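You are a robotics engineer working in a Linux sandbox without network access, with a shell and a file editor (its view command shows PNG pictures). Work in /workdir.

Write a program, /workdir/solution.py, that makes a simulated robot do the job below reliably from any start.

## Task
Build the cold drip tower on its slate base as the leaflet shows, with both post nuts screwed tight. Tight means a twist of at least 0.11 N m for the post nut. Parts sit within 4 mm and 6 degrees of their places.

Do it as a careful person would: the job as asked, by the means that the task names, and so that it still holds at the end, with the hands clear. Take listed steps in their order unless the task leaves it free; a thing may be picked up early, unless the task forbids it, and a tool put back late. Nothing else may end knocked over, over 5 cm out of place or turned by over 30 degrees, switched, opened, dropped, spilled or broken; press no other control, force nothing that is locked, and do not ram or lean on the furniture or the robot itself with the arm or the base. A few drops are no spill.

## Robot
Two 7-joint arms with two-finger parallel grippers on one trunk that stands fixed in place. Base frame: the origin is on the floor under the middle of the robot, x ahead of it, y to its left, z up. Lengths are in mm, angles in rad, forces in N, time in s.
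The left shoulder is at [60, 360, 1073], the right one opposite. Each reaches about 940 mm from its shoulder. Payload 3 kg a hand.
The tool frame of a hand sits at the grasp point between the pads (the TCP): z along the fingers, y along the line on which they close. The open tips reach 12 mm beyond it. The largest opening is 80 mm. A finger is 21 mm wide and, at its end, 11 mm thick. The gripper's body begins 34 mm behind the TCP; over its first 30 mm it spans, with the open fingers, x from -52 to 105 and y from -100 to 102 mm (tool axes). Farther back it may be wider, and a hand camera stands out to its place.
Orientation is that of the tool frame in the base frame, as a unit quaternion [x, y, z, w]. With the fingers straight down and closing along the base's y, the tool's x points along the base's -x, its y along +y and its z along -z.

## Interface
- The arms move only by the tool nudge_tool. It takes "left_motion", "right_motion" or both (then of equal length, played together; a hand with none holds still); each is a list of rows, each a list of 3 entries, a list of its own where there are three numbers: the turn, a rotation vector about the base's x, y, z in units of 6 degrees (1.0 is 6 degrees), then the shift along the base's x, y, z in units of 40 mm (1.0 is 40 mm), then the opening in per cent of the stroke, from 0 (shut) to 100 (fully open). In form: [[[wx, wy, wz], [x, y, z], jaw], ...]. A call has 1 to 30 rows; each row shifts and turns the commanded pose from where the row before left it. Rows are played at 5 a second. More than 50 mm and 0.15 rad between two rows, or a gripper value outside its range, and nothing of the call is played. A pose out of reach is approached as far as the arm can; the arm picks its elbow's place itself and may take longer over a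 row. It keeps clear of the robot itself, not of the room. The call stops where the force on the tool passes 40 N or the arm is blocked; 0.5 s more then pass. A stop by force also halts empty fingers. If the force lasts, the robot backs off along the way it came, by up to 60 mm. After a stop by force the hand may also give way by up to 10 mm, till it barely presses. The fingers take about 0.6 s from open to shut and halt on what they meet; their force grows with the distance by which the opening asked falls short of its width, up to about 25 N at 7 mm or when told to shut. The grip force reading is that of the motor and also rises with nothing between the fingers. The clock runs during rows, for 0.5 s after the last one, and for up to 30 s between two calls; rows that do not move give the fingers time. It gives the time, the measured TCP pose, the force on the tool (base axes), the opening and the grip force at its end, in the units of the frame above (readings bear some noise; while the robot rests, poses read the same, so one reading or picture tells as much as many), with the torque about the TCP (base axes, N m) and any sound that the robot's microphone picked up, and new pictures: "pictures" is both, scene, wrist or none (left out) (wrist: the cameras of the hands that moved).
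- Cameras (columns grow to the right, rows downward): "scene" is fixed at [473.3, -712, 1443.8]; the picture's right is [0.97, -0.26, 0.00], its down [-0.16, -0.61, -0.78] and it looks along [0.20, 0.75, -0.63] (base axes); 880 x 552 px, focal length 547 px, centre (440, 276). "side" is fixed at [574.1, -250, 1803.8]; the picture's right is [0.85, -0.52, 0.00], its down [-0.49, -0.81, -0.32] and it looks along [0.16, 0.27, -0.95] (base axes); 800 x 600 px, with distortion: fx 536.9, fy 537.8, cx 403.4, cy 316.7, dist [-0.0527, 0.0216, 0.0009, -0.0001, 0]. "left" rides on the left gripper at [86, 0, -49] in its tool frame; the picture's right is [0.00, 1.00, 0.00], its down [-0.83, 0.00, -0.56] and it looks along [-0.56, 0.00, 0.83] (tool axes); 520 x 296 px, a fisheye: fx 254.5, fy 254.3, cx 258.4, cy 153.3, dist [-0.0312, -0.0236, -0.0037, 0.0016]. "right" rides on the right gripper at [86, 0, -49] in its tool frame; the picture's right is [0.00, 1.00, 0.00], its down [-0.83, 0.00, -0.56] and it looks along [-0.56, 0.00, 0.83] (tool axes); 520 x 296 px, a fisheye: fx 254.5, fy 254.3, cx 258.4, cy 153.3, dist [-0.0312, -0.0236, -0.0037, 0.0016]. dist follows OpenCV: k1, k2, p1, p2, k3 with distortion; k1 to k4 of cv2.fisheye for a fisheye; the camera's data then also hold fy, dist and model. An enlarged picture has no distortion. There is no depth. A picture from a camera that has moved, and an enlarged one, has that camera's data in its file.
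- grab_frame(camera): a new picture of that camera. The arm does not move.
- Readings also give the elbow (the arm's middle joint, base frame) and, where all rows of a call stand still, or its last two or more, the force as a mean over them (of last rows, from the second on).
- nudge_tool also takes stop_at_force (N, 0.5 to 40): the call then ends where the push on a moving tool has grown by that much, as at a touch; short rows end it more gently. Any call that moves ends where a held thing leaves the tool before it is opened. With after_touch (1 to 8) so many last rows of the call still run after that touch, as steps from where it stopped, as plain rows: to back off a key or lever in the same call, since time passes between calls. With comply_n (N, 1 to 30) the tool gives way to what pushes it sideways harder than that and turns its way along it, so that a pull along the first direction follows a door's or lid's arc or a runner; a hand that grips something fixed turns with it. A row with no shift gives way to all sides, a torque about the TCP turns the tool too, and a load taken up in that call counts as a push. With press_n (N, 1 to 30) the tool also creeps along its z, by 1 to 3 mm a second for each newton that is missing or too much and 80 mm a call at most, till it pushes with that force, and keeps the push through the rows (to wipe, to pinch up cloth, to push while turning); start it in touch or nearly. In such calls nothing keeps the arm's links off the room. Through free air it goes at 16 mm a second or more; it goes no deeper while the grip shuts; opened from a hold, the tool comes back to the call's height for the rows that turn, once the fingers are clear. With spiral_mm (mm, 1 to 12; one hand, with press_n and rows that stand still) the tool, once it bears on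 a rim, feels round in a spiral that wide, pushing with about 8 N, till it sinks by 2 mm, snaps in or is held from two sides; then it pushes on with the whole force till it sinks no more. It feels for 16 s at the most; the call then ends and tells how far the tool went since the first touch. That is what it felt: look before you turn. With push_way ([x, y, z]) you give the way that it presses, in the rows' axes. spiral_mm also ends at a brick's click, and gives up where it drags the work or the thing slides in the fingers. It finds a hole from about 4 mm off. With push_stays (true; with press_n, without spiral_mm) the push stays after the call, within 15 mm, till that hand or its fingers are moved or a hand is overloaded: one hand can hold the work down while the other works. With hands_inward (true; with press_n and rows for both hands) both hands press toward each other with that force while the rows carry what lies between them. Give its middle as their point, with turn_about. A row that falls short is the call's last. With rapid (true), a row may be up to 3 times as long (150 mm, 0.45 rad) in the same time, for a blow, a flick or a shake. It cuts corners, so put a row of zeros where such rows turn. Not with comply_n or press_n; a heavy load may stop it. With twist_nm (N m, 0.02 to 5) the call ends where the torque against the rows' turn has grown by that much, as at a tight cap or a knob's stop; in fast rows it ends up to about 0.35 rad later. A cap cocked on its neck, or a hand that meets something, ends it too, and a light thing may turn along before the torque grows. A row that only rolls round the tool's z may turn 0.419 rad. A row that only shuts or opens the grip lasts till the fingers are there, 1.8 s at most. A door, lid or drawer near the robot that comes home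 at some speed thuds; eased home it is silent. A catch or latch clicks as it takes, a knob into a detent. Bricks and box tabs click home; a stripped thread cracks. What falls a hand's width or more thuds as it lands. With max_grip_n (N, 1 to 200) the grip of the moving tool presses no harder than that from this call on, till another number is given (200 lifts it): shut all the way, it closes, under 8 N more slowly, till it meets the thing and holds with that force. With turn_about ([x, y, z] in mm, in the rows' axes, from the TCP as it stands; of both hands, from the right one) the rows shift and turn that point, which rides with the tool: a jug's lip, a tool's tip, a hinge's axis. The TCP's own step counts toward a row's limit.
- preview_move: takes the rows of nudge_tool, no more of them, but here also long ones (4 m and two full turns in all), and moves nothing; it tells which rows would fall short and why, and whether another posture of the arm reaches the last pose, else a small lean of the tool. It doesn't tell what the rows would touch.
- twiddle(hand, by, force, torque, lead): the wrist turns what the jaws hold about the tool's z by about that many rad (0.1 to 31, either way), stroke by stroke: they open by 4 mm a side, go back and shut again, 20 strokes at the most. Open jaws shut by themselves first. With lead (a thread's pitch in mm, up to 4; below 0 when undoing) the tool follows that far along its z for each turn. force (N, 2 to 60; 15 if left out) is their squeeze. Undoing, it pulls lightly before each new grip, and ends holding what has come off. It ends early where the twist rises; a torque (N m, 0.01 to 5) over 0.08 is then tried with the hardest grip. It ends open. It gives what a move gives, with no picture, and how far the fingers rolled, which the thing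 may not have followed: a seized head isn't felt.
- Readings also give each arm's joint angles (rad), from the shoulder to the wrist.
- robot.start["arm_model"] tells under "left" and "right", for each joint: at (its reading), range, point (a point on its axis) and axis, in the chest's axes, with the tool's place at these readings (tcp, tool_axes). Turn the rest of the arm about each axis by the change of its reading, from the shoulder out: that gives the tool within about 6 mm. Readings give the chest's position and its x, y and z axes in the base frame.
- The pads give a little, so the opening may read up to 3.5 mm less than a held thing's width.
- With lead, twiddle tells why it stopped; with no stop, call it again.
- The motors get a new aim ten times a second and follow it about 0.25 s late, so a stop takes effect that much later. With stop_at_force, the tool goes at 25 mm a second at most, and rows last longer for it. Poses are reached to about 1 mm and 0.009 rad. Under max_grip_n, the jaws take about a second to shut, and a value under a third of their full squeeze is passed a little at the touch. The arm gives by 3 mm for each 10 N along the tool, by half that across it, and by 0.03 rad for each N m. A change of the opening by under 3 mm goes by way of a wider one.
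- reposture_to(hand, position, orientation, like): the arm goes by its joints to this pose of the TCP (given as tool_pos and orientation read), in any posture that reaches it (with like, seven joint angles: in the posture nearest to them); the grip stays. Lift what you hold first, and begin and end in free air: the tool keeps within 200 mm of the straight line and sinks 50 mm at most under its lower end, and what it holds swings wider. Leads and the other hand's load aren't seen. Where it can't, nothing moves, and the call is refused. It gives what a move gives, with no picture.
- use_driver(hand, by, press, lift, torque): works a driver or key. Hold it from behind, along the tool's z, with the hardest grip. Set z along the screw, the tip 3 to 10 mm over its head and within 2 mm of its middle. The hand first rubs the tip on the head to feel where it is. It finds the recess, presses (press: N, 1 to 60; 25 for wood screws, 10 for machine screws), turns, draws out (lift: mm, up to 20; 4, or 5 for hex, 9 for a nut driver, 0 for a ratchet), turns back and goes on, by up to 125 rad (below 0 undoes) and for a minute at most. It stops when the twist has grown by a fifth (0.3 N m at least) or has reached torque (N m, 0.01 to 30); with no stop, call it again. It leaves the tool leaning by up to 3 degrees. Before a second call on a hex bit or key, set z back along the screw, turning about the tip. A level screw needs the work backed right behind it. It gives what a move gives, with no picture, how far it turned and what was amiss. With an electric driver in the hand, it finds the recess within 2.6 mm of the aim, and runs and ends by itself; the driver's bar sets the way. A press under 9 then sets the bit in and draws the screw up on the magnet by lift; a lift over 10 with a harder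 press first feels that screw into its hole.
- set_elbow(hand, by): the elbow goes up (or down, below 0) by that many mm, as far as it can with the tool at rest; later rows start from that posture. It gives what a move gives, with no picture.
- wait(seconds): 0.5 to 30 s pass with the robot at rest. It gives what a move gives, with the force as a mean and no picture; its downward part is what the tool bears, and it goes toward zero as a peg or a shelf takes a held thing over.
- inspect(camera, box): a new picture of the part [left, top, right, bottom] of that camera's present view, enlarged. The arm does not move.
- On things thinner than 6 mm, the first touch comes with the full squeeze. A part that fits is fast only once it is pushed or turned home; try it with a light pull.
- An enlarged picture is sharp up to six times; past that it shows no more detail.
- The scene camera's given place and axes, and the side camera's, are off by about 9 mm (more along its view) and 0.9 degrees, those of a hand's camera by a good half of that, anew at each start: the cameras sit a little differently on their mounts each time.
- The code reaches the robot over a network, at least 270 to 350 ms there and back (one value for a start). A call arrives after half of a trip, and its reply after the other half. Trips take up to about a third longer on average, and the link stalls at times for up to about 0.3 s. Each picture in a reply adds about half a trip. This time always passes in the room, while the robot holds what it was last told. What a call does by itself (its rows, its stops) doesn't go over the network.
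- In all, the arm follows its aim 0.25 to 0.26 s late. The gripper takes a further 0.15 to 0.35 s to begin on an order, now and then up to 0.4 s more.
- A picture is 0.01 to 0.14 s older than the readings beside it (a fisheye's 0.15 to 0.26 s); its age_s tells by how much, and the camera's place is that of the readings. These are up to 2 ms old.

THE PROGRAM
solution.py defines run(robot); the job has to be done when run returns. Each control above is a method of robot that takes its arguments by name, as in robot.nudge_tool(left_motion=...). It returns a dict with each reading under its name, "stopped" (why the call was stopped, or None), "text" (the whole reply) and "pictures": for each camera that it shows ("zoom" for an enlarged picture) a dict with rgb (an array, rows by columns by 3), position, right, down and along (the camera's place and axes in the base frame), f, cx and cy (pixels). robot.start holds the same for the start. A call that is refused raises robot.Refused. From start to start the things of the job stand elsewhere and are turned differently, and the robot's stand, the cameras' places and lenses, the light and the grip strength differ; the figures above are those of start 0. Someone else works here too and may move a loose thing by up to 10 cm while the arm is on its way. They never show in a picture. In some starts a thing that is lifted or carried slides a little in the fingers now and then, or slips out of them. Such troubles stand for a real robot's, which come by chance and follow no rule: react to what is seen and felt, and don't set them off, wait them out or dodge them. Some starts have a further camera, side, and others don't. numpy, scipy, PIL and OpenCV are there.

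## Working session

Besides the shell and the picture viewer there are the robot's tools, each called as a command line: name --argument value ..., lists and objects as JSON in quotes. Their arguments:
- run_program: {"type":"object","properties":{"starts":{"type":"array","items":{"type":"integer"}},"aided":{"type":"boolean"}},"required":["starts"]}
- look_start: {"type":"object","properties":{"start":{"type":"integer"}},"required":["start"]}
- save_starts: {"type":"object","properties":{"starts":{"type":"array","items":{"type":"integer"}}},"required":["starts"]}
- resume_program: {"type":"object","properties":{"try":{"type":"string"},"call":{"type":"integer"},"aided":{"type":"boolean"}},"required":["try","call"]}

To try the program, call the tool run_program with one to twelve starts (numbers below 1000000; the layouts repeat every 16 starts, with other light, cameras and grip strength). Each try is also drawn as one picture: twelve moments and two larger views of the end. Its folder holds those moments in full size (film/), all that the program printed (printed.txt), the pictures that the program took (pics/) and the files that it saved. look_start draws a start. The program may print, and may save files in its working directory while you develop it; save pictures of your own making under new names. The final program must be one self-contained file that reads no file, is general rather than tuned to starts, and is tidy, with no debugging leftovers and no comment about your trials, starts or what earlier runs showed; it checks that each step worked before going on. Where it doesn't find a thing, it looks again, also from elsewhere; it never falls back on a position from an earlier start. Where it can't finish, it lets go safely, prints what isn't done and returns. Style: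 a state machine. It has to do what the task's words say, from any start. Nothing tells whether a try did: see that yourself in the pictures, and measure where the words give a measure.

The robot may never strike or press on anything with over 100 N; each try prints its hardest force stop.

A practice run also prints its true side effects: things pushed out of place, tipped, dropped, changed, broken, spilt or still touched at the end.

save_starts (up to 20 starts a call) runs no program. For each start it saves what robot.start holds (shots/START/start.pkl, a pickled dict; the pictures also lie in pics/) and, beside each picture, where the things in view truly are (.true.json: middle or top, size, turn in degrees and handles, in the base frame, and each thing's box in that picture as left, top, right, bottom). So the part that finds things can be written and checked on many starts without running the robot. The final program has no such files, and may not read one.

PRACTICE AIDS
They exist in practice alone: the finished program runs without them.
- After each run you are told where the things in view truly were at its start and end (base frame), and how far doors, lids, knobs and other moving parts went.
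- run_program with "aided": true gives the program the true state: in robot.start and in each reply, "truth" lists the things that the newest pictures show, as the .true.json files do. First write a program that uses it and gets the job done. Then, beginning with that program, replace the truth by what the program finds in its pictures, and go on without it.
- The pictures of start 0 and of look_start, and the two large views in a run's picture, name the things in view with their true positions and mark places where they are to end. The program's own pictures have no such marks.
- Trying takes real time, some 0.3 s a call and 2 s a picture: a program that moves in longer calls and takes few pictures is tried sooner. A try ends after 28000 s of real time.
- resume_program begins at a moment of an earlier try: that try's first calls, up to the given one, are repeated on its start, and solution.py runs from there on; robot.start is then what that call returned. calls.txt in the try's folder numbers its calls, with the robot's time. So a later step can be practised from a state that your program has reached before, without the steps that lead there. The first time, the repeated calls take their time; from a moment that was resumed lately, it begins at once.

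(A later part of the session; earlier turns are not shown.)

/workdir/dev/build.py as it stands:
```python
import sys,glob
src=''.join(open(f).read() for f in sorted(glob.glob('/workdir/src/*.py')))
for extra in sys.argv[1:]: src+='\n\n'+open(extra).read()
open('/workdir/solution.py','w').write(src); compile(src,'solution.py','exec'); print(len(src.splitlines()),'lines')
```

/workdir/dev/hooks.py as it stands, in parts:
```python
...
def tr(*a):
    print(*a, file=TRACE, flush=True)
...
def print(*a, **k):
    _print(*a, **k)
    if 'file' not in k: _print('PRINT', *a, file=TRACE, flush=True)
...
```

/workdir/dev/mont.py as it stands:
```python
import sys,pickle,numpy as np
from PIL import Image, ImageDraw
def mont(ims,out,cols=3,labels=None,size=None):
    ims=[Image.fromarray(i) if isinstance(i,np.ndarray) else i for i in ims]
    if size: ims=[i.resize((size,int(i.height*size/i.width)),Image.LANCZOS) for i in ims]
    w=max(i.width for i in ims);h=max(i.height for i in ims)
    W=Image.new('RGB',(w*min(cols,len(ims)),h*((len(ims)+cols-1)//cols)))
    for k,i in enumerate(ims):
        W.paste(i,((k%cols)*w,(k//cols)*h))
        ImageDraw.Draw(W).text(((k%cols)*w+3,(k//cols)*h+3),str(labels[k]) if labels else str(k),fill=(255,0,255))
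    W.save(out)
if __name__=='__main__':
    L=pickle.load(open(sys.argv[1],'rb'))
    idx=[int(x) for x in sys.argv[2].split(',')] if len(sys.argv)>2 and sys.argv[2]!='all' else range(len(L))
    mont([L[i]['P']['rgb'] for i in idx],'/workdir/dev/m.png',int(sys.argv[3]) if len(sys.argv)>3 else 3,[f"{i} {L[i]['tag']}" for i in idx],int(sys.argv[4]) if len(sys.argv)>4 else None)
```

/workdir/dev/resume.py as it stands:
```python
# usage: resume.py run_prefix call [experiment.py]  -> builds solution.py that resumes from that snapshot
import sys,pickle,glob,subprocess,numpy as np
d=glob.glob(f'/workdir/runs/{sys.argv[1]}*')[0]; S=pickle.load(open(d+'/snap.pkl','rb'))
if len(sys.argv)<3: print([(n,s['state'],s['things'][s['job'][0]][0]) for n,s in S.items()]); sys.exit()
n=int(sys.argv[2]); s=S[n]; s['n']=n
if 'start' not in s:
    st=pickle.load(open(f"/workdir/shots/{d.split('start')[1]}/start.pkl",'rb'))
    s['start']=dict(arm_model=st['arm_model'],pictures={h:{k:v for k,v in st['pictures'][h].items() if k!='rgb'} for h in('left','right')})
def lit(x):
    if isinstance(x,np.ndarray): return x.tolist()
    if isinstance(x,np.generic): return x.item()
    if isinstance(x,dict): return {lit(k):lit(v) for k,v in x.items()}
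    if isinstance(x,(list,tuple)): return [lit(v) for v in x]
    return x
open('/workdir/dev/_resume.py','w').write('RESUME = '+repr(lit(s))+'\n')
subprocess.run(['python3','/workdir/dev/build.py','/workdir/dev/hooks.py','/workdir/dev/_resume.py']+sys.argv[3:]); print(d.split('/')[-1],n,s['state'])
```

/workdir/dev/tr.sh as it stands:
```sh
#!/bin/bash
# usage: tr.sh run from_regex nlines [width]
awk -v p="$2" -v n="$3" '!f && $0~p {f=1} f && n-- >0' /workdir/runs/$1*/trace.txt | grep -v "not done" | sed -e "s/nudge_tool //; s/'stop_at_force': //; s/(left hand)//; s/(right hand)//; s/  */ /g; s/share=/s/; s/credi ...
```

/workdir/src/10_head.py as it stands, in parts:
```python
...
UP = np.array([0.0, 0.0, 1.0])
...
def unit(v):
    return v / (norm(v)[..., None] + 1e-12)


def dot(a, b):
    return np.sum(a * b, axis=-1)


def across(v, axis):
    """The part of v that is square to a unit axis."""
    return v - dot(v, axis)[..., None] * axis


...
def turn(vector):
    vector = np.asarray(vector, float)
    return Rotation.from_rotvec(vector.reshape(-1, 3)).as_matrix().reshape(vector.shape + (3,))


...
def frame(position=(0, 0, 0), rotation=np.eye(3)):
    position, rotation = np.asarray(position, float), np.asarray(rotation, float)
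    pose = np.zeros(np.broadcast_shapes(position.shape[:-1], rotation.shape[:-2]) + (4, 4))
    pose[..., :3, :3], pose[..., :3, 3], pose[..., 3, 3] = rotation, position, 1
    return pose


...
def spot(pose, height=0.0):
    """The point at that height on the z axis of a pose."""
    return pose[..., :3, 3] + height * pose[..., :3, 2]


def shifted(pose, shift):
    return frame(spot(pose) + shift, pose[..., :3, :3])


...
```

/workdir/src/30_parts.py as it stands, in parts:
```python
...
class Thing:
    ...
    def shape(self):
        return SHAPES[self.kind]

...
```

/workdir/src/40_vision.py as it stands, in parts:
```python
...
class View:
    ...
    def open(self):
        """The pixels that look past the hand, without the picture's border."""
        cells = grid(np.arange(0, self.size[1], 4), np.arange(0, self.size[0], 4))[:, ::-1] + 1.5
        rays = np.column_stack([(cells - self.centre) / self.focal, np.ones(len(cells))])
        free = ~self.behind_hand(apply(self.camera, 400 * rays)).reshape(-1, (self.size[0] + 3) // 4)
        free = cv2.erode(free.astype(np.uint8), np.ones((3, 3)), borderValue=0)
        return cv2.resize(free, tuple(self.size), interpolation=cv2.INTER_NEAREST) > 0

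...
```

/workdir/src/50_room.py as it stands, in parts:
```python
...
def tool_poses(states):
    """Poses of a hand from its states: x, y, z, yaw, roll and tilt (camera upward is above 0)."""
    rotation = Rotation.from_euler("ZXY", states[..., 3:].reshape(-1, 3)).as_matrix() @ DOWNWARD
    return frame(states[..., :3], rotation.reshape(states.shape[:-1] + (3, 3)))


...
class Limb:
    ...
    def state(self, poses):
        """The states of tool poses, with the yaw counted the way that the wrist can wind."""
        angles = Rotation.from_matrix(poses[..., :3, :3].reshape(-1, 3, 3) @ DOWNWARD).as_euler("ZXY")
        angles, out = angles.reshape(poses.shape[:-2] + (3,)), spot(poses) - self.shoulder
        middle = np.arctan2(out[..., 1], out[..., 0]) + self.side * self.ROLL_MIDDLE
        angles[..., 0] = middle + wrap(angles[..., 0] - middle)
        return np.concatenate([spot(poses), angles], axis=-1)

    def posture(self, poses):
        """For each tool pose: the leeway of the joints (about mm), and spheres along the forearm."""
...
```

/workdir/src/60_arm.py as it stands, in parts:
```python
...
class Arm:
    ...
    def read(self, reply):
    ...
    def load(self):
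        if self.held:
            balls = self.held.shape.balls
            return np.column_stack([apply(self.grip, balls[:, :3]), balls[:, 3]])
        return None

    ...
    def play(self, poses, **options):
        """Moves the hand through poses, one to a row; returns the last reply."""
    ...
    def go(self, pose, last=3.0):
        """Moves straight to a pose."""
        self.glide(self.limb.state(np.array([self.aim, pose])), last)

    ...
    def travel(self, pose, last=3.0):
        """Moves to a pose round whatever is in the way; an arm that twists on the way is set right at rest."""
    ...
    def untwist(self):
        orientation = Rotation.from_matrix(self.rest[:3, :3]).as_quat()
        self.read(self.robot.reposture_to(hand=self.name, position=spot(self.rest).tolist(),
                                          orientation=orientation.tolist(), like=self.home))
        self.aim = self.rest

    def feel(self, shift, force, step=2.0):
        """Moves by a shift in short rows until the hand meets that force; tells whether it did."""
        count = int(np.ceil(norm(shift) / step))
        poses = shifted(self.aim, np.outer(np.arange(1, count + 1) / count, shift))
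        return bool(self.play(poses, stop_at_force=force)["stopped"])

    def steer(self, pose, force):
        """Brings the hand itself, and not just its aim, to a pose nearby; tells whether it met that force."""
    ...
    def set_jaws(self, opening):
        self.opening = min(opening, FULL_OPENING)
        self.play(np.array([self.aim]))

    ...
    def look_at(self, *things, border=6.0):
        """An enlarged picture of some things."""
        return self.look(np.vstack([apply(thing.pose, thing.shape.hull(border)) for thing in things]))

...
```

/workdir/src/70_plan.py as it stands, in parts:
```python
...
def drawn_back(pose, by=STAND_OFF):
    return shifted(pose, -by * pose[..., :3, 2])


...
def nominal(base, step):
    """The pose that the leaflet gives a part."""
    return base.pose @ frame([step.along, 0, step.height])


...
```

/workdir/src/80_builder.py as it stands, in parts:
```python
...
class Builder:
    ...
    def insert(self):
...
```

```bash
cd /workdir && cat > dev/x4.py <<'EOF'
def swivel(a):
    hub=spot(a.tool,-207); sh=a.limb.shoulder
    _,links=a.limb.posture(a.tool[None]); way=unit(links[0,0]-sh); up=unit(across(UP,way)); e=unit(across(a.elbow-sh,way))
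    return round(np.degrees(np.arctan2(dot(np.cross(up,e),way),dot(up,e))))
def EXPERIMENT(b):
    for a in b.arms:
        a.aim=a.tool; a.lag[:]=0; a.opening=80; a.set_jaws(80)
    for s,t in b.seated.items(): t.pose=nominal(b.room.base,s)
    a=b.arms[0]; a.go(shifted(a.aim,50*UP)); tr('q',a.joints,swivel(a),TAG['clock'])
    a.read(b.robot.set_elbow(hand='left',by=200)); tr('elbow',a.joints,swivel(a),TAG['clock'],spot(a.tool),spot(a.aim))
    a.travel(a.rest); tr('rest',a.joints,swivel(a),TAG['clock'])
    a.untwist(); tr('untwist',a.joints,swivel(a),TAG['clock'],spot(a.tool))
    b.screw=lambda: nutexp(b)
    return b.choose
def nutexp(b):
    a=b.job.arm; TAG['tag']='exp'; P=spot(b.job.target); tr('NUTEXP',TAG['n'],a.name)
    def T(l):
        b.robot.grab_frame(camera=a.name)
        tr('>>',l,'t',TAG['clock'],'z',round(spot(a.tool)[2],1),'sw',swivel(a),[(t['name'][:6],t['centre'],t['yaw'],t['tilt']) for t in TAG['truth'] if t['name'] in('post nut','pale post') and abs(t['centre'][1]-P[1])<10])
    def roll(ang,step=.15,**k):
        n=int(np.ceil(abs(ang)/step)); return a.play(frame(spot(a.aim),a.aim[:3,:3]@turn(np.outer(np.arange(1,n+1)/n*ang,UP))),**k)
    def room(way):
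        q=a.joints[6]; up=way*-a.limb.side>0
        return (2.077-q if up else q+3.648)-0.25
    T('start'); a.held=None
    def regrip():
        a.set_jaws(36)
        if a.feel(0.1*UP,20): pass
        st=a.limb.state(a.tool); a.steer(tool_poses(np.array([P[0],P[1],P[2]+19,st[3],0,0])),20)
        roll(-room(-1),.4); a.set_jaws(0)
    hits=0
    for k in range(12):
        regrip()
        r=roll(room(1),.3,press_n=7,twist_nm=0.16); T(f'stroke {k}')
        if r['stopped']:
            hits+=1
            r=b.robot.wait(seconds=1); a.read(r); T('held')
            break
        if k>=8: break
    if not hits:
        regrip()
        for pr in (12,18,25):
            r=roll(1,.06,press_n=pr,twist_nm=0.2); T(f'press {pr}')
    else:
        regrip()
        for k in range(4):
            r=roll(.15,.03); T(f'free')
            if abs(r[a.name+'_moment'][2])>0.3: break
    a.set_jaws(36); T('open'); b.robot.wait(seconds=2); T('open')
    a.go(drawn_back(a.aim)); a.look_at(b.job.thing); T('up')
EOF
python3 dev/resume.py 015_start9 304 dev/x4.py
```

```text
1786 lines
015_start9 304 approach
```

resume_program --try "015_start9" --call 342 --aided true

```text
start 9: the program ran to its end; ended at 1154 s after 124 calls; force stops 0; side effects: tower spreader on the floor; picture: runs/018_start9/film.png
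truly, at the start (base frame, mm): dark post middle [825.0, 285.0, 831.0], turned -90.0 degrees; pale post middle [745.0, 285.0, 819.0], turned -90.0 degrees; tower shelf middle [825.0, 85.0, 763.0], turned -90.0 degrees; dark post middle [825.0, -365.0, 831.0], turned -90.0 degrees; pale post middle [745.0, -365.0, 819.0], turned -90.0 degrees; tower shelf middle [825.0, -165.0, 763.0], turned -90.0 degrees; amber carafe middle [572.0, 315.0, 787.0], turned -13.0 degrees; carafe funnel middle [683.0, 289.0, 756.0], turned 12.0 degrees; brew glass middle [710.0, 125.0, 783.0], turned -90.0 degrees; coffee basket middle [559.0, -8.0, 772.0], turned 111.0 degrees; copper spreader middle [661.0, -403.0, 759.0], turned -64.0 degrees; blue water tank middle [710.0, -205.0, 793.0], turned -90.0 degrees; tank lid middle [565.0, -360.0, 757.0], turned -131.0 degrees; drip needle middle [605.0, -281.0, 799.0], turned -90.0 degrees; post nut middle [815.0, 243.0, 758.0], turned 107.0 degrees; post nut middle [857.0, -285.0, 758.0], turned -90.0 degrees
truly, at the end (base frame, mm): dark post middle [665.0, 33.0, 837.0], turned -121.0 degrees; pale post middle [665.0, 33.0, 977.0], turned -140.0 degrees; tower shelf middle [666.0, -40.0, 1029.0], turned -90.0 degrees; dark post middle [664.0, -115.0, 837.0], turned -13.0 degrees; pale post middle [665.0, -114.0, 977.0], turned -88.0 degrees; tower shelf middle [664.0, -41.0, 901.0], turned -91.0 degrees; amber carafe middle [664.0, -41.0, 817.0], turned -13.0 degrees; carafe funnel middle [664.0, -41.0, 857.0], turned 116.0 degrees; brew glass middle [665.0, -42.0, 921.0], turned -42.0 degrees; coffee basket middle [666.0, -42.0, 942.0], turned -179.0 degrees; copper spreader middle [251.0, 118.0, 13.0], turned 2.0 degrees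; blue water tank middle [710.0, -205.0, 793.0], turned -90.0 degrees; tank lid middle [565.0, -360.0, 757.0], turned -131.0 degrees; drip needle middle [605.0, -281.0, 799.0], turned -90.0 degrees; post nut middle [665.0, 33.0, 1044.0], turned 42.0 degrees; post nut middle [597.0, 160.0, 758.0], turned -65.0 degrees
not done: nut
not done: nut
not done: tank
not done: lid
not done: needle
```

```bash
cd /workdir; grep -n "^q \|^elbow\|^rest\|^untwist" runs/018*/trace.txt; awk '/NUTEXP/{f=1} f' runs/018*/trace.txt | grep -v "not done" | sed -e "s/nudge_tool //; s/'stop_at_force': //; s/  */ /g; s/Q \[.*\] ypr/ypr/" | grep -v "gap=3[56]" | cut -c1-250
```

```text
3:q [0.995, 0.529, -0.696, 1.337, 0.335, 1.415, -0.358] 22 909.6
5:elbow [0.878, 0.487, -0.525, 1.342, 0.243, 1.396, -0.309] 16 910.9 [ 665.5   40.3 1114.3] [ 665.5   39.9 1114.5]
7:rest [0.436, -0.77, -0.679, 2.594, -0.483, 1.234, 0.077] -30 916.2
9:untwist [0.187, -0.67, -0.471, 2.608, -0.314, 1.166, -0.065] -19 917.7 [ 400.   480.  1080.5]
NUTEXP 351 left
>> start t 1012.5 z 1057.6 sw 11 [('pale p', [664.0, 33.0, 977.0], -91.0, 0), ('post n', [664.0, 33.0, 1051.0], 115.0, 0)]
 #357 {} p=[664.6, 35.7, 1053.7] F=[-0.4, -0.4, -0.5] M=[-0.02, 0.03, 0.01] gap=25.4 ypr=[81.4 -0.3 -0.2]
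 #358 {'press_n': 7, 'twist_nm': 0.16} p=[664.3, 34.1, 1052.8] F=[-0.5, -0.2, 5.7] M=[-0.14, -0.06, 0.02] gap=25.3 
>> stroke 0 t 1025.3 z 1052.8 sw -2 [('pale p', [666.0, 33.0, 977.0], -97.0, 1), ('post n', [667.0, 33.0, 1050.0], -177.0, 1)]
 #365 {'press_n': 7, 'twist_nm': 0.16} p=[665.3, 35.1, 1049.5] F=[-0.7, 0.5, 6.7] M=[0.05, 0.07, 0.01] gap=25.2 
>> stroke 1 t 1039.7 z 1049.5 sw -8 [('pale p', [667.0, 33.0, 977.0], -102.0, 1), ('post n', [667.0, 33.0, 1049.0], -106.0, 1)]
 #372 {'press_n': 7, 'twist_nm': 0.16} p=[664.0, 34.6, 1047.5] F=[-0.3, -0.4, 6.3] M=[-0.05, 0.04, 0.0] gap=25.9 
>> stroke 2 t 1054.1 z 1047.5 sw -10 [('pale p', [665.0, 33.0, 977.0], -109.0, 0), ('post n', [666.0, 33.0, 1048.0], -34.0, 0)]
 #379 {'press_n': 7, 'twist_nm': 0.16} p=[664.7, 34.5, 1047.8] F=[-0.5, -1.6, 6.0] M=[-0.24, 0.06, 0.01] gap=25.1 
>> stroke 3 t 1068.9 z 1047.8 sw -13 [('pale p', [666.0, 34.0, 977.0], -117.0, 1), ('post n', [666.0, 33.0, 1048.0], 37.0, 1)]
 #386 {'press_n': 7, 'twist_nm': 0.16} p=[664.8, 34.8, 1047.9] F=[-0.8, -0.5, 6.8] M=[-0.08, 0.06, -0.04] gap=25.5 
>> stroke 4 t 1083.3 z 1047.9 sw -16 [('pale p', [666.0, 33.0, 977.0], -125.0, 1), ('post n', [667.0, 33.0, 1047.0], 108.0, 1)]
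 #393 {'press_n': 7, 'twist_nm': 0.16} p=[665.4, 34.9, 1048.2] F=[-0.8, -0.9, 7.2] M=[-0.21, 0.16, 0.03] gap=25.6 
>> stroke 5 t 1098.1 z 1048.2 sw -17 [('pale p', [666.0, 34.0, 977.0], -132.0, 1), ('post n', [667.0, 33.0, 1046.0], 179.0, 1)]
 #400 {'press_n': 7, 'twist_nm': 0.16} p=[663.6, 34.9, 1048.9] F=[-0.6, 0.0, 7.0] M=[0.01, 0.1, 0.01] gap=24.9 ypr=[139.3 -0.1 0.1]
>> stroke 6 t 1112.5 z 1048.9 sw -20 [('pale p', [665.0, 34.0, 977.0], -135.0, 0), ('post n', [666.0, 34.0, 1045.0], -109.0, 0)]
 #407 {'press_n': 7, 'twist_nm': 0.16} p=[665.2, 35.4, 1049.0] F=[-0.4, 0.0, -0.5] M=[0.01, -0.04, 0.01] gap=25.8 stopped in row 14 (left hand): the torque grew by the amount asked; the commanded pose is now the measured one
>> stroke 7 t 1126.2 z 1049.0 sw -14 [('pale p', [666.0, 35.0, 977.0], -150.0, 1), ('post n', [667.0, 36.0, 1044.0], 39.0, 1)]
 #409 wait {'seconds': 1} p=[400.5, -480.3, 1081.1] F=[-0.2, 0.6, -0.8] M=[0.01, 0.0, -0.01] gap=79.9 
>> held t 1128.5 z 1049.0 sw -14 [('pale p', [666.0, 35.0, 977.0], -150.0, 1), ('post n', [667.0, 36.0, 1044.0], 39.0, 1)]
>> free t 1139.1 z 1053.5 sw 2 [('pale p', [665.0, 35.0, 977.0], -156.0, 1), ('post n', [665.0, 36.0, 1044.0], 32.0, 1)]
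>> free t 1141.5 z 1053.7 sw 2 [('pale p', [667.0, 34.0, 978.0], -159.0, 2), ('post n', [665.0, 35.0, 1045.0], 27.0, 2)]
>> free t 1143.9 z 1053.9 sw 0 [('pale p', [669.0, 34.0, 978.0], -161.0, 2), ('post n', [666.0, 35.0, 1045.0], 21.0, 2)]
>> open t 1145.8 z 1052.9 sw 1 [('pale p', [665.0, 33.0, 977.0], -140.0, 0), ('post n', [665.0, 33.0, 1044.0], 42.0, 0)]
 #424 wait {'seconds': 2} p=[400.5, -480.4, 1081.1] F=[-0.9, -0.4, 0.0] M=[0.01, -0.03, -0.02] gap=79.9 
>> open t 1149.3 z 1052.9 sw 1 [('pale p', [665.0, 33.0, 977.0], -140.0, 0), ('post n', [665.0, 33.0, 1044.0], 42.0, 0)]
>> up t 1152.2 z 1114.1 sw 2 [('pale p', [665.0, 33.0, 977.0], -140.0, 0), ('post n', [665.0, 33.0, 1044.0], 42.0, 0)]
END 428 1152.2 17.333046945
```

View /workdir/runs/018_start9/film.png

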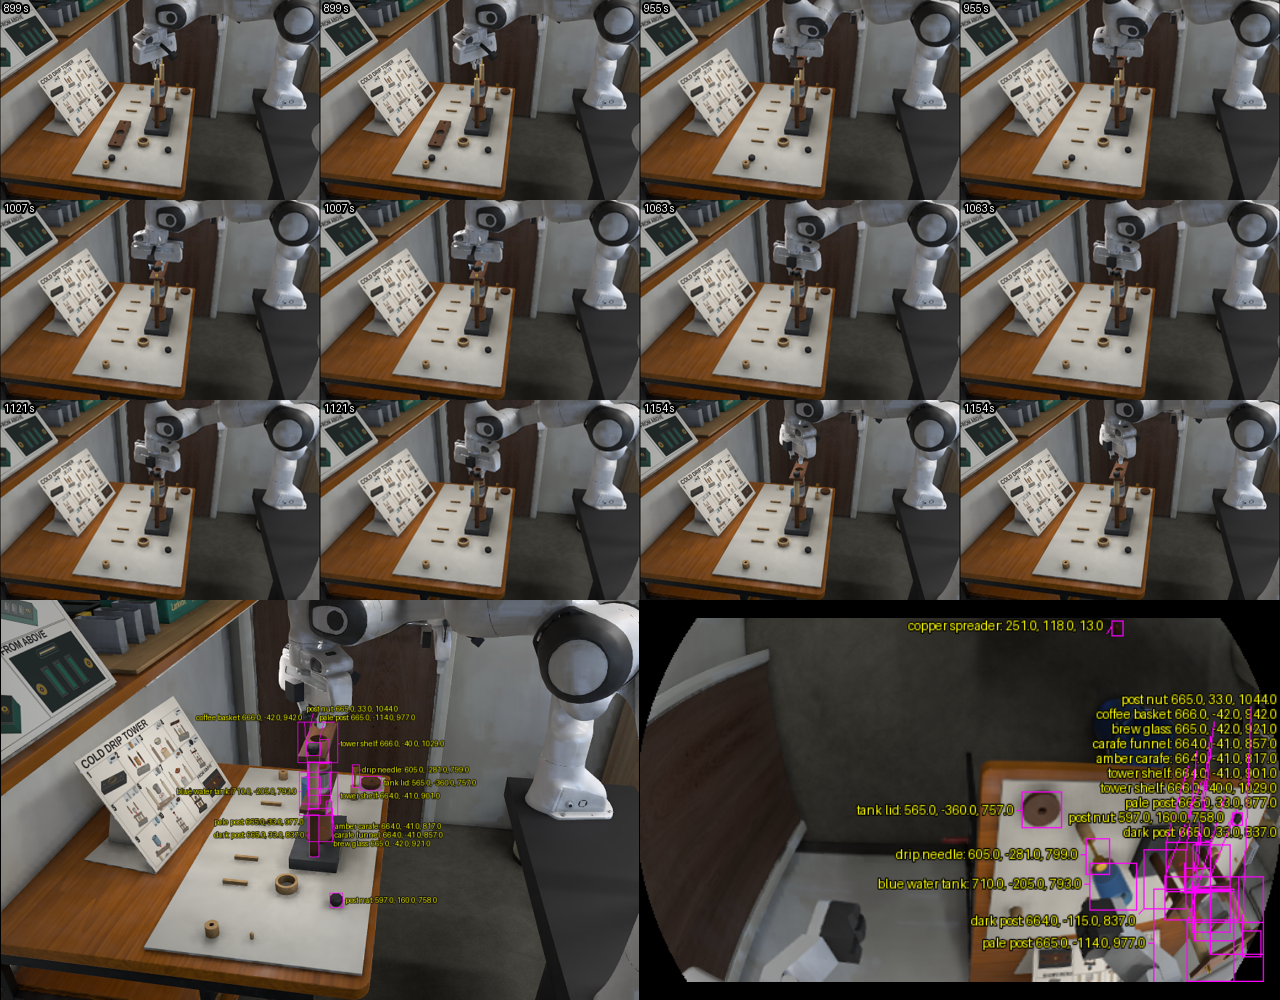

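```bash
cd /workdir && python3 - <<'EOF'
import pickle
for r in ('016','017','018'):
    import glob
    L=pickle.load(open(glob.glob(f'runs/{r}*')[0]+'/log.pkl','rb'))
    print(r,len(L))
    for i,l in enumerate(L):
        s=[t['centre'] for t in l['truth'] if 'spreader' in t['name']]
        if s: print(i,l['tag'],s)
EOF
awk '/NUTEXP/{f=1} f' runs/018*/trace.txt | grep "gap=3[56]" | sed -e "s/nudge_tool //; s/'stop_at_force': //; s/  */ /g; s/Q \[.*\] ypr/ypr/" | cut -c1-150 | head -24
```

```text
016 0
017 14
0 approach shelf [[664.0, -43.0, 970.0]]
1 grasp shelf [[664.0, -43.0, 970.0]]
2 grasp shelf [[664.0, -43.0, 970.0]]
3 lift shelf [[664.0, -43.0, 970.0]]
4 align shelf [[664.0, -43.0, 970.0]]
5 align shelf [[664.0, -43.0, 970.0]]
6 insert shelf [[664.0, -43.0, 970.0]]
7 verify shelf [[664.0, -43.0, 970.0]]
8 approach nut [[664.0, -43.0, 970.0]]
9 grasp nut [[664.0, -43.0, 970.0]]
10 grasp nut [[664.0, -43.0, 970.0]]
11 lift nut [[664.0, -43.0, 970.0]]
12 align nut [[664.0, -43.0, 970.0]]
13 align nut [[664.0, -43.0, 970.0]]
018 14
0 approach shelf [[664.0, -43.0, 970.0]]
1 grasp shelf [[664.0, -43.0, 970.0]]
2 grasp shelf [[664.0, -43.0, 970.0]]
3 lift shelf [[664.0, -43.0, 970.0]]
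4 align shelf [[664.0, -43.0, 970.0]]
5 align shelf [[664.0, -43.0, 970.0]]
6 verify shelf [[664.0, -43.0, 970.0]]
7 approach nut [[664.0, -43.0, 970.0]]
8 grasp nut [[664.0, -43.0, 970.0]]
9 grasp nut [[664.0, -43.0, 970.0]]
10 lift nut [[664.0, -43.0, 970.0]]
11 align nut [[664.0, -43.0, 970.0]]
12 align nut [[664.0, -43.0, 970.0]]
13 exp [[251.0, 118.0, 13.0]]
 #354 {20} p=[664.4, 35.0, 1057.5] F=[-0.9, 0.3, 0.0] M=[0.01, 0.01, -0.01] gap=36.3 
 #355 {20} p=[664.8, 35.5, 1053.5] F=[0.0, -0.6, 0.3] M=[0.01, -0.02, 0.01] gap=36.3 
 #356 {} p=[664.5, 35.6, 1053.9] F=[-0.4, -0.8, 0.6] M=[-0.01, 0.01, 0.0] gap=36.3 ypr=[81.9 -0.3 -0.2]
 #361 {20} p=[665.0, 35.1, 1048.5] F=[0.0, 0.2, 0.5] M=[0.01, -0.01, 0.01] gap=35.5 
 #362 {20} p=[664.3, 35.6, 1050.6] F=[-0.4, 0.7, -0.4] M=[0.02, 0.0, -0.02] gap=35.5 
 #368 {20} p=[664.7, 35.8, 1045.8] F=[1.1, 0.7, 1.8] M=[0.06, 0.0, -0.03] gap=36.0 
 #369 {20} p=[664.8, 34.9, 1048.7] F=[-0.2, 0.0, -0.4] M=[0.0, -0.02, -0.02] gap=35.8 
 #375 {20} p=[664.9, 34.8, 1045.9] F=[0.4, -1.4, 5.5] M=[-0.05, 0.05, 0.0] gap=36.2 
 #376 {20} p=[664.4, 35.2, 1049.2] F=[0.2, -1.0, 0.6] M=[0.0, 0.04, 0.0] gap=36.2 
 #382 {20} p=[665.5, 34.9, 1045.8] F=[-0.5, -0.1, 3.6] M=[-0.09, 0.04, -0.01] gap=36.1 
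 #383 {20} p=[665.4, 35.4, 1048.4] F=[0.1, -0.4, 0.4] M=[0.01, 0.0, 0.0] gap=36.1 
 #389 {20} p=[664.8, 35.2, 1045.8] F=[-0.2, -0.2, 2.6] M=[-0.09, 0.07, 0.04] gap=36.0 
 #390 {20} p=[664.9, 35.3, 1049.7] F=[-0.7, 0.0, 0.8] M=[-0.02, 0.01, 0.02] gap=36.0 
 #396 {20} p=[665.7, 35.6, 1045.9] F=[0.1, 0.3, 3.7] M=[-0.05, 0.06, 0.0] gap=36.2 
 #397 {20} p=[664.6, 35.7, 1049.5] F=[-0.9, -0.3, 0.1] M=[0.02, -0.02, 0.02] gap=36.2 
 #402 {} p=[663.8, 34.8, 1049.0] F=[-0.1, -0.1, 0.0] M=[0.01, 0.01, 0.03] gap=35.6 ypr=[139.3 -0.1 0.1]
 #403 {20} p=[663.8, 35.1, 1045.8] F=[0.7, -0.8, 0.9] M=[0.03, 0.05, -0.02] gap=35.6 ypr=[139.3 -0.1 0.1]
 #404 {20} p=[665.3, 35.7, 1049.3] F=[-0.9, -0.5, -0.1] M=[0.0, 0.01, 0.02] gap=35.6 ypr=[139.3 -0.1 0.1]
 #412 {20} p=[665.4, 35.6, 1049.0] F=[0.0, 0.1, 0.0] M=[0.03, 0.01, 0.02] gap=36.1 
 #413 {20} p=[665.6, 35.7, 1053.3] F=[-0.2, -0.3, -0.7] M=[0.03, -0.01, 0.0] gap=36.1 
```

```bash
cd /workdir && ls runs/018*/pics | tail -42 | tr '\n' ' '; ls runs/018*/film; grep -i "thud\|sound\|crack\|heard\|click" runs/018*/trace.txt | cut -c1-300; tail -90 runs/018*/calls.txt | awk '{printf "%s ", $0} END {print ""}' | cut -c1-2500
```

```text
427_zoom.json 427_zoom.png 429_zoom.json 429_zoom.png 432_zoom.json 432_zoom.png 435_zoom.json 435_zoom.png 438_left.json 438_left.png 445_left.json 445_left.png 452_left.json 452_left.png 459_left.json 459_left.png 467_left.json 467_left.png 474_left.json 474_left.png 481_left.json 481_left.png 488_left.json 488_left.png 496_left.json 496_left.png 498_left.json 498_left.png 505_left.json 505_left.png 507_left.json 507_left.png 509_left.json 509_left.png 511_left.json 511_left.png 513_left.json 513_left.png 515_zoom.json 515_zoom.png 516_left.json 516_left.png 00_899s.png
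01_899s.png
02_955s.png
03_955s.png
04_1007s.png
05_1007s.png
06_1063s.png
07_1063s.png
08_1121s.png
09_1121s.png
10_1154s.png
11_1154s.png
    #351 nudge_tool {'stop_at_force': 5} p=[664.3, 35.0, 1057.6] F=[0.4, 0.3, 0.1] M=[-0.03, -0.01, 0.04] gap=25.1 heard: thud | stopped in row 10 (left hand): FORCE
377 987.4 s inspect 378 989.5 s nudge_tool 379 990.9 s nudge_tool 380 991.2 s inspect 381 994.2 s nudge_tool 382 994.6 s inspect 383 1002.4 s nudge_tool 384 1003.4 s nudge_tool 385 1003.8 s inspect 386 1006.7 s nudge_tool 387 1007.1 s inspect 388 1009.7 s nudge_tool 389 1012.5 s nudge_tool 390 1012.9 s grab_frame 391 1014.5 s nudge_tool 392 1015.5 s nudge_tool 393 1017.0 s nudge_tool 394 1019.4 s nudge_tool 395 1020.8 s nudge_tool 396 1025.3 s nudge_tool 397 1025.7 s grab_frame 398 1027.7 s nudge_tool 399 1028.7 s nudge_tool 400 1029.9 s nudge_tool 401 1033.5 s nudge_tool 402 1035.2 s nudge_tool 403 1039.7 s nudge_tool 404 1040.0 s grab_frame 405 1042.3 s nudge_tool 406 1043.4 s nudge_tool 407 1044.8 s nudge_tool 408 1048.3 s nudge_tool 409 1049.7 s nudge_tool 410 1054.1 s nudge_tool 411 1054.5 s grab_frame 412 1056.5 s nudge_tool 413 1057.5 s nudge_tool 414 1059.2 s nudge_tool 415 1062.6 s nudge_tool 416 1064.4 s nudge_tool 417 1068.9 s nudge_tool 418 1069.2 s grab_frame 419 1071.2 s nudge_tool 420 1072.3 s nudge_tool 421 1073.9 s nudge_tool 422 1077.5 s nudge_tool 423 1078.9 s nudge_tool 424 1083.3 s nudge_tool 425 1083.7 s grab_frame 426 1086.1 s nudge_tool 427 1087.2 s nudge_tool 428 1088.9 s nudge_tool 429 1092.3 s nudge_tool 430 1093.7 s nudge_tool 431 1098.1 s nudge_tool 432 1098.5 s grab_frame 433 1100.5 s nudge_tool 434 1101.5 s nudge_tool 435 1103.3 s nudge_tool 436 1106.7 s nudge_tool 437 1108.2 s nudge_tool 438 1112.5 s nudge_tool 439 1112.9 s grab_frame 440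 1115.1 s nudge_tool 441 1116.1 s nudge_tool 442 1117.5 s nudge_tool 443 1121.0 s nudge_tool 444 1122.5 s nudge_tool 445 1126.2 s nudge_tool 446 1126.5 s grab_frame 447 1128.5 s wait 448 1128.9 s grab_frame 449 1130.5 s nudge_tool 450 1131.5 s nudge_tool 451 1133.0 s nudge_tool 452 1135.8 s nudge_tool 453 1137.3 s nudge_tool 454 1139.1 s nudge_tool 455 1139.5 s grab_frame 456 1141.5 s nudge_tool 457 1141.9 s grab_frame 458 1143.9 s nudge_tool 459 1144.3 s grab_frame 460 1145.8 s nudge_tool 461 1146.2 s grab_frame 462 1149.3 s wait 463 1149.7 s grab_frame 464 1152.2 s nudge_tool 465 1152.6 s inspect 466 1153.2 s grab_frame 
```

```bash
cd /workdir && python3 - <<'EOF'
import sys; sys.path.insert(0,'dev')
from mont import mont
import cv2,glob,numpy as np
d='runs/018_start9/'
ims=[];lab=[]
for f in ['film/02_955s.png','film/04_1007s.png','film/06_1063s.png']:
    im=cv2.imread(d+f)[...,::-1]; h,w=im.shape[:2]; c=im[int(h*.1):int(h*.75),int(w*.33):int(w*.7)]; ims.append(cv2.resize(c,None,fx=520/c.shape[0],fy=520/c.shape[0],interpolation=cv2.INTER_CUBIC)); lab.append(f)
for f in ['432_zoom','435_zoom','438_left']:
    im=cv2.imread(d+'pics/'+f+'.png')[...,::-1]; ims.append(im); lab.append(f)
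H=max(i.shape[0] for i in ims);W=max(i.shape[1] for i in ims)
ims=[np.pad(i,((0,H-i.shape[0]),(0,W-i.shape[1]),(0,0))) for i in ims]
mont(ims,'dev/m.png',3,lab)
EOF
dev/tr.sh 018 "verify shelf" 45 190
```

```text
verify shelf #332 t=970.2 cpu=10
 v6 shelf s0.93 c0.75 d=[-0.3 0.2 -0.1] at=[ 665.1 -39.3 1024.4] lean=[ 0.1 -0. ]
choose shelf #333 t=970.2 cpu=10
approach nut #333 t=970.2 cpu=13 left cost=13 step=11 from=[814.7 244. 758.5] tilt=0
 v7 nut s0.49 c0.46 d=[0.3 0. 0.5] at=[815.1 244. 749. ] lean=[0. 0.1]
grasp nut #336 t=983.3 cpu=14
 #337 {6} p=[815.5, 243.7, 771.3] F=[0.6, 0.2, 0.7] M=[-0.01, 0.06, 0.0] gap=46.2 
 v8 nut s0.56 c0.47 d=[0.6 1.8 1. ] at=[815.7 245.8 750. ] lean=[0.2 0.2]
 #340 {6} p=[815.9, 245.4, 765.9] F=[0.3, -0.5, 0.0] M=[0.01, -0.02, -0.02] gap=46.2 
 v9 nut s0.66 c0.40 d=[0.5 1.2 0.5] at=[816.4 247. 750.6] lean=[ 0.2 -0.1]
 v9 nut s0.58 c0.36 d=[ 0.3 0. -0. ] at=[816.2 245.8 750.1] lean=[0.3 0.3]
lift nut #342 t=990.9 cpu=15
 #343 {15} p=[815.7, 245.4, 800.1] F=[0.3, 0.3, -0.2] M=[-0.02, 0.02, 0.03] gap=25.0 
 v10 nut s0.68 c0.59 d=[-0.6 -2.4 -1. ] at=[815.4 243.6 783.6] lean=[0.7 1.1]
 v10 nut s0.53 c0.46 d=[-0.4 -1.4 -0. ] at=[815.6 244.6 784.6] lean=[1. 2.1]
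carry nut #344 t=994.2 cpu=15
align nut #346 t=1003.4 cpu=16
 v11 nut s0.73 c0.67 d=[-0. -0.8 -0.9] at=[ 664.8 33.9 1072.5] lean=[-0.3 -1.8]
 v11 nut s0.61 c0.56 d=[ 0. 0.1 -0. ] at=[ 664.9 34.7 1073.4] lean=[-0.1 -1. ]
 v11 base s0.00 c0.00 d=[-1. 2. 0.] at=[664.3 -37.5 748.5] lean=[0. 0.]
 #348 {6} p=[665.1, 35.2, 1076.9] F=[0.7, 0.7, -0.4] M=[0.0, 0.01, 0.03] gap=25.0 
 v12 nut s0.75 c0.65 d=[-0.1 -1. -1. ] at=[ 665.1 34. 1060.2] lean=[-0.5 -0.8]
 v12 nut s0.58 c0.50 d=[-0. 0.1 0. ] at=[ 665.2 35. 1061.1] lean=[-0.4 -0.1]
 v12 base s0.74 c0.60 d=[-1. 1. 0.] at=[664.4 -38.5 748.5] lean=[0. 0.]
 #350 {6} p=[664.4, 35.1, 1068.2] F=[-0.1, 0.2, 0.5] M=[-0.01, 0.02, 0.0] gap=25.0 
insert nut #350 t=1009.7 cpu=17 short=18.02 tool=[-93.8 -0.1 1.5]
 #351 {5} p=[664.3, 35.0, 1057.6] F=[0.4, 0.3, 0.1] M=[-0.03, -0.01, 0.04] gap=25.1 heard: thud | STOP 10 : FORCE
NUTEXP 351 left
>> start t 1012.5 z 1057.6 sw 11 [('pale p', [664.0, 33.0, 977.0], -91.0, 0), ('post n', [664.0, 33.0, 1051.0], 115.0, 0)]
 #354 {20} p=[664.4, 35.0, 1057.5] F=[-0.9, 0.3, 0.0] M=[0.01, 0.01, -0.01] gap=36.3 
 #355 {20} p=[664.8, 35.5, 1053.5] F=[0.0, -0.6, 0.3] M=[0.01, -0.02, 0.01] gap=36.3 
 #356 {} p=[664.5, 35.6, 1053.9] F=[-0.4, -0.8, 0.6] M=[-0.01, 0.01, 0.0] gap=36.3 Q [1.107, 0.574, -0.799, 1.487, 0.417, 1.253, 1.689] ypr=[81.9 -0.3 -0.2]
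 #357 {} p=[664.6, 35.7, 1053.7] F=[-0.4, -0.4, -0.5] M=[-0.02, 0.03, 0.01] gap=25.4 Q [1.105, 0.574, -0.796, 1.487, 0.417, 1.253, 1.682] ypr=[81.4 -0.3 -0.2]
 #358 {'press_n': 7, 'twist_nm': 0.16} p=[664.3, 34.1, 1052.8] F=[-0.5, -0.2, 5.7] M=[-0.14, -0.06, 0.02] gap=25.3 
>> stroke 0 t 1025.3 z 1052.8 sw -2 [('pale p', [666.0, 33.0, 977.0], -97.0, 1), ('post n', [667.0, 33.0, 1050.0], -177.0, 1)]
 #361 {20} p=[665.0, 35.1, 1048.5] F=[0.0, 0.2, 0.5] M=[0.01, -0.01, 0.01] gap=35.5 
 #362 {20} p=[664.3, 35.6, 1050.6] F=[-0.4, 0.7, -0.4] M=[0.02, 0.0, -0.02] gap=35.5 
 #365 {'press_n': 7, 'twist_nm': 0.16} p=[665.3, 35.1, 1049.5] F=[-0.7, 0.5, 6.7] M=[0.05, 0.07, 0.01] gap=25.2 
>> stroke 1 t 1039.7 z 1049.5 sw -8 [('pale p', [667.0, 33.0, 977.0], -102.0, 1), ('post n', [667.0, 33.0, 1049.0], -106.0, 1)]
 #368 {20} p=[664.7, 35.8, 1045.8] F=[1.1, 0.7, 1.8] M=[0.06, 0.0, -0.03] gap=36.0 
 #369 {20} p=[664.8, 34.9, 1048.7] F=[-0.2, 0.0, -0.4] M=[0.0, -0.02, -0.02] gap=35.8 
 #372 {'press_n': 7, 'twist_nm': 0.16} p=[664.0, 34.6, 1047.5] F=[-0.3, -0.4, 6.3] M=[-0.05, 0.04, 0.0] gap=25.9 
>> stroke 2 t 1054.1 z 1047.5 sw -10 [('pale p', [665.0, 33.0, 977.0], -109.0, 0), ('post n', [666.0, 33.0, 1048.0], -34.0, 0)]
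 #375 {20} p=[664.9, 34.8, 1045.9] F=[0.4, -1.4, 5.5] M=[-0.05, 0.05, 0.0] gap=36.2 
 #376 {20} p=[664.4, 35.2, 1049.2] F=[0.2, -1.0, 0.6] M=[0.0, 0.04, 0.0] gap=36.2 
```

View /workdir/dev/m.png

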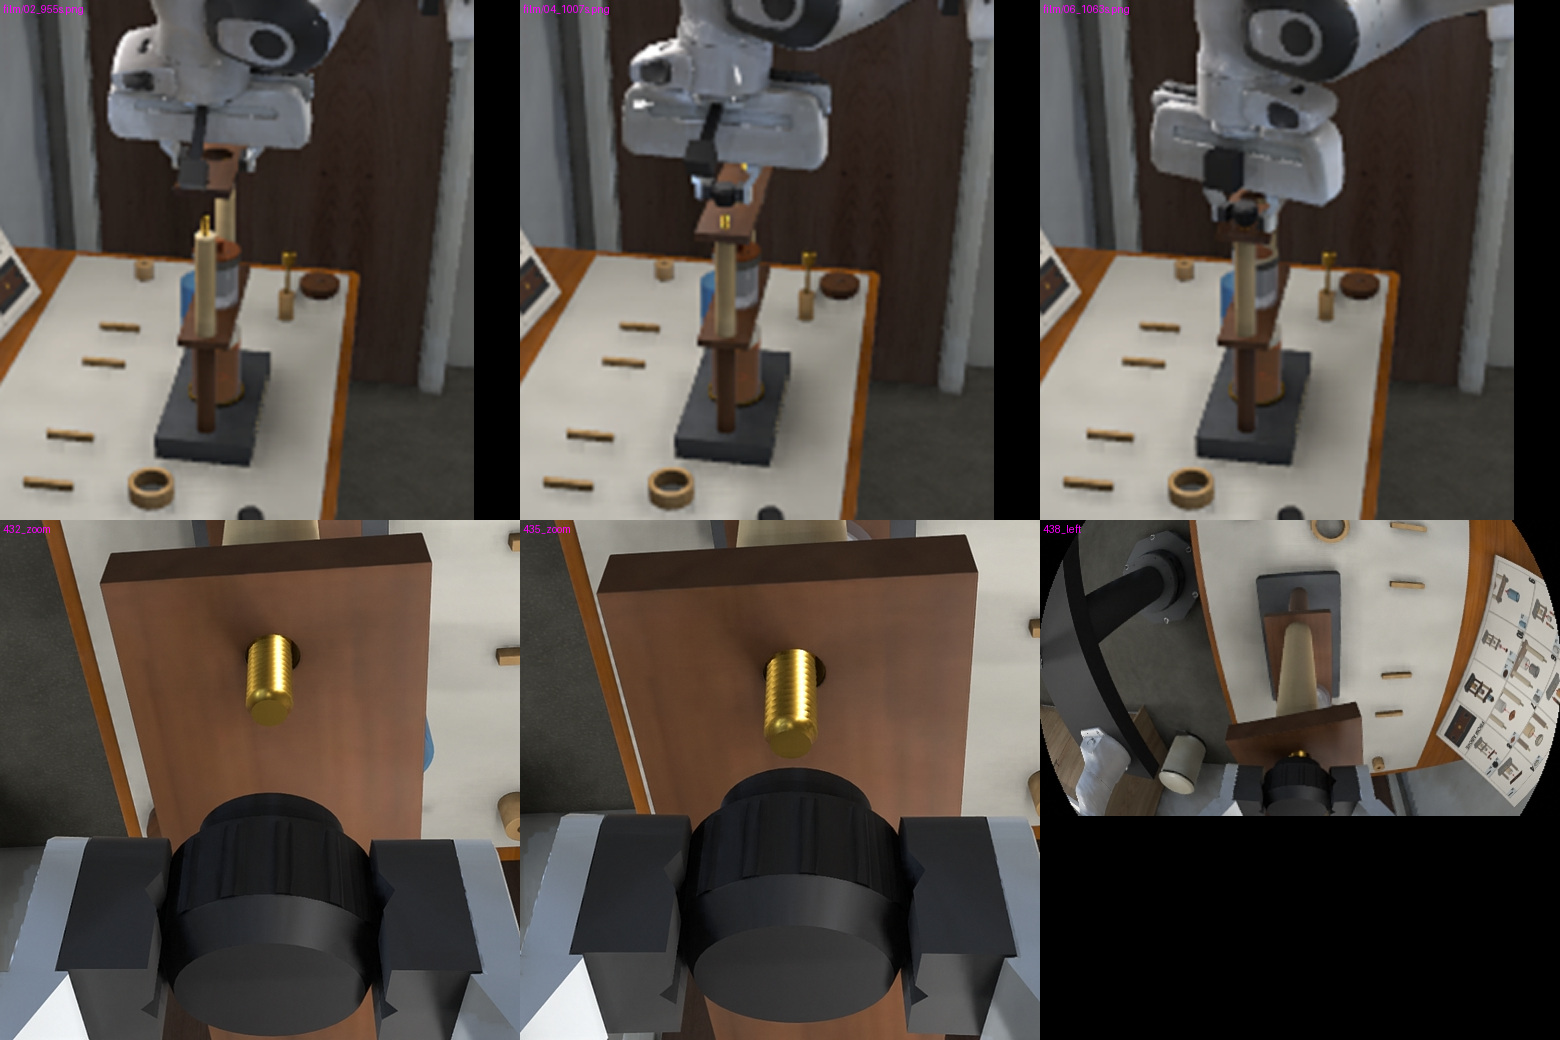

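```bash
cd /workdir && python3 - <<'EOF'
import pickle,glob
L=pickle.load(open(glob.glob('runs/018*')[0]+'/log.pkl','rb'))
for i in (0,12,13):
    print(i,[(t['name'][:9],[int(c) for c in t['centre']],int(t['yaw']),t['tilt']) for t in L[i]['truth'] if abs(t['centre'][0]-665)<10 or 'spre' in t['name']])
EOF
for r in 015_start9 015_start3 015_start4 015_start5 017_start9; do echo $r; grep -c heard runs/$r/trace.txt; grep -B1 heard runs/$r/trace.txt | cut -c1-200; done; dev/tr.sh 015_start9 "insert nut" 14 260
```

```text
0 [('dark post', [665, 34, 837], -106, 0), ('pale post', [664, 34, 977], -92, 0), ('dark post', [665, -114, 837], -58, 0), ('pale post', [666, -114, 977], -91, 0), ('tower she', [665, -40, 901], -90, 0), ('amber car', [665, -40, 817], -13, 0), ('carafe fu', [666, -41, 857], 117, 0), ('brew glas', [665, -41, 921], -57, 0), ('coffee ba', [664, -42, 942], 134, 0), ('copper sp', [664, -43, 970], -128, 0)]
12 [('dark post', [665, 34, 837], -106, 0), ('pale post', [664, 34, 977], -92, 0), ('tower she', [665, -40, 1029], -90, 0), ('dark post', [665, -114, 837], -58, 0), ('pale post', [666, -114, 977], -91, 0), ('tower she', [665, -40, 901], -90, 0), ('amber car', [665, -40, 817], -13, 0), ('carafe fu', [666, -41, 857], 117, 0), ('brew glas', [665, -41, 921], -57, 0), ('coffee ba', [664, -42, 942], 134, 0), ('copper sp', [664, -43, 970], -128, 0), ('post nut', [665, 33, 1069], 116, 2)]
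13 [('dark post', [665, 33, 837], -121, 0), ('pale post', [665, 33, 977], -140, 0), ('tower she', [666, -40, 1029], -90, 0), ('dark post', [664, -115, 837], -13, 0), ('pale post', [665, -114, 977], -88, 0), ('tower she', [664, -41, 901], -91, 0), ('amber car', [664, -41, 817], -13, 0), ('carafe fu', [664, -41, 857], 116, 0), ('brew glas', [665, -42, 921], -42, 0), ('coffee ba', [666, -42, 942], -179, 0), ('copper sp', [251, 118, 13], 2, 148), ('post nut', [665, 33, 1044], 42, 0)]
015_start9
0
015_start3
0
015_start4
0
015_start5
0
017_start9
0
insert nut #90 t=289.3 cpu=95 short=4.48 tool=[-30.1 -0. -11.8]
 #91 {5} p=[595.0, 161.1, 767.4] F=[-0.5, -0.3, 0.4] M=[-0.01, 0.03, -0.01] gap=25.5 STOP 6 : FORCE
release nut #91 t=291.4 cpu=95 short=0.58 tool=[-30.1 -0. -11.8]
verify nut #93 t=295.2 cpu=95
 v37 nut s0.63 c0.60 d=[-0.2 0.5 1.4] at=[595.5 161.2 749.9] lean=[-1.3 0.5]
choose nut #94 t=295.2 cpu=96
approach carafe #94 t=295.2 cpu=99 left cost=4 step=0 from=[572. 315.9 787.5] tilt=0
 v38 carafe s0.82 c0.56 d=[ 0.4 -0.5 -0.2] at=[572.4 315.4 748.3] lean=[-0.1 0.1]
grasp carafe #99 t=315.9 cpu=99
 #100 {6} p=[572.4, 315.4, 818.9] F=[0.3, -0.7, -0.6] M=[0.01, -0.02, 0.03] gap=80.0 
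 v39 carafe s0.67 c0.49 d=[-0.3 -0.2 0.3] at=[572.1 315.2 748.5] lean=[-0. 0.1]
 #102 {6} p=[571.9, 314.6, 815.0] F=[0.5, 0.4, -0.7] M=[-0.06, 0.0, 0.01] gap=80.0 
 v40 carafe s0.70 c0.49 d=[ 0.2 -0.2 0.7] at=[572.4 314.8 749.3] lean=[-0.5 0.6]
 v40 carafe s0.57 c0.40 d=[ 0.2 -0.2 0. ] at=[572.5 314.9 748.5] lean=[-0.1 0.2]
```

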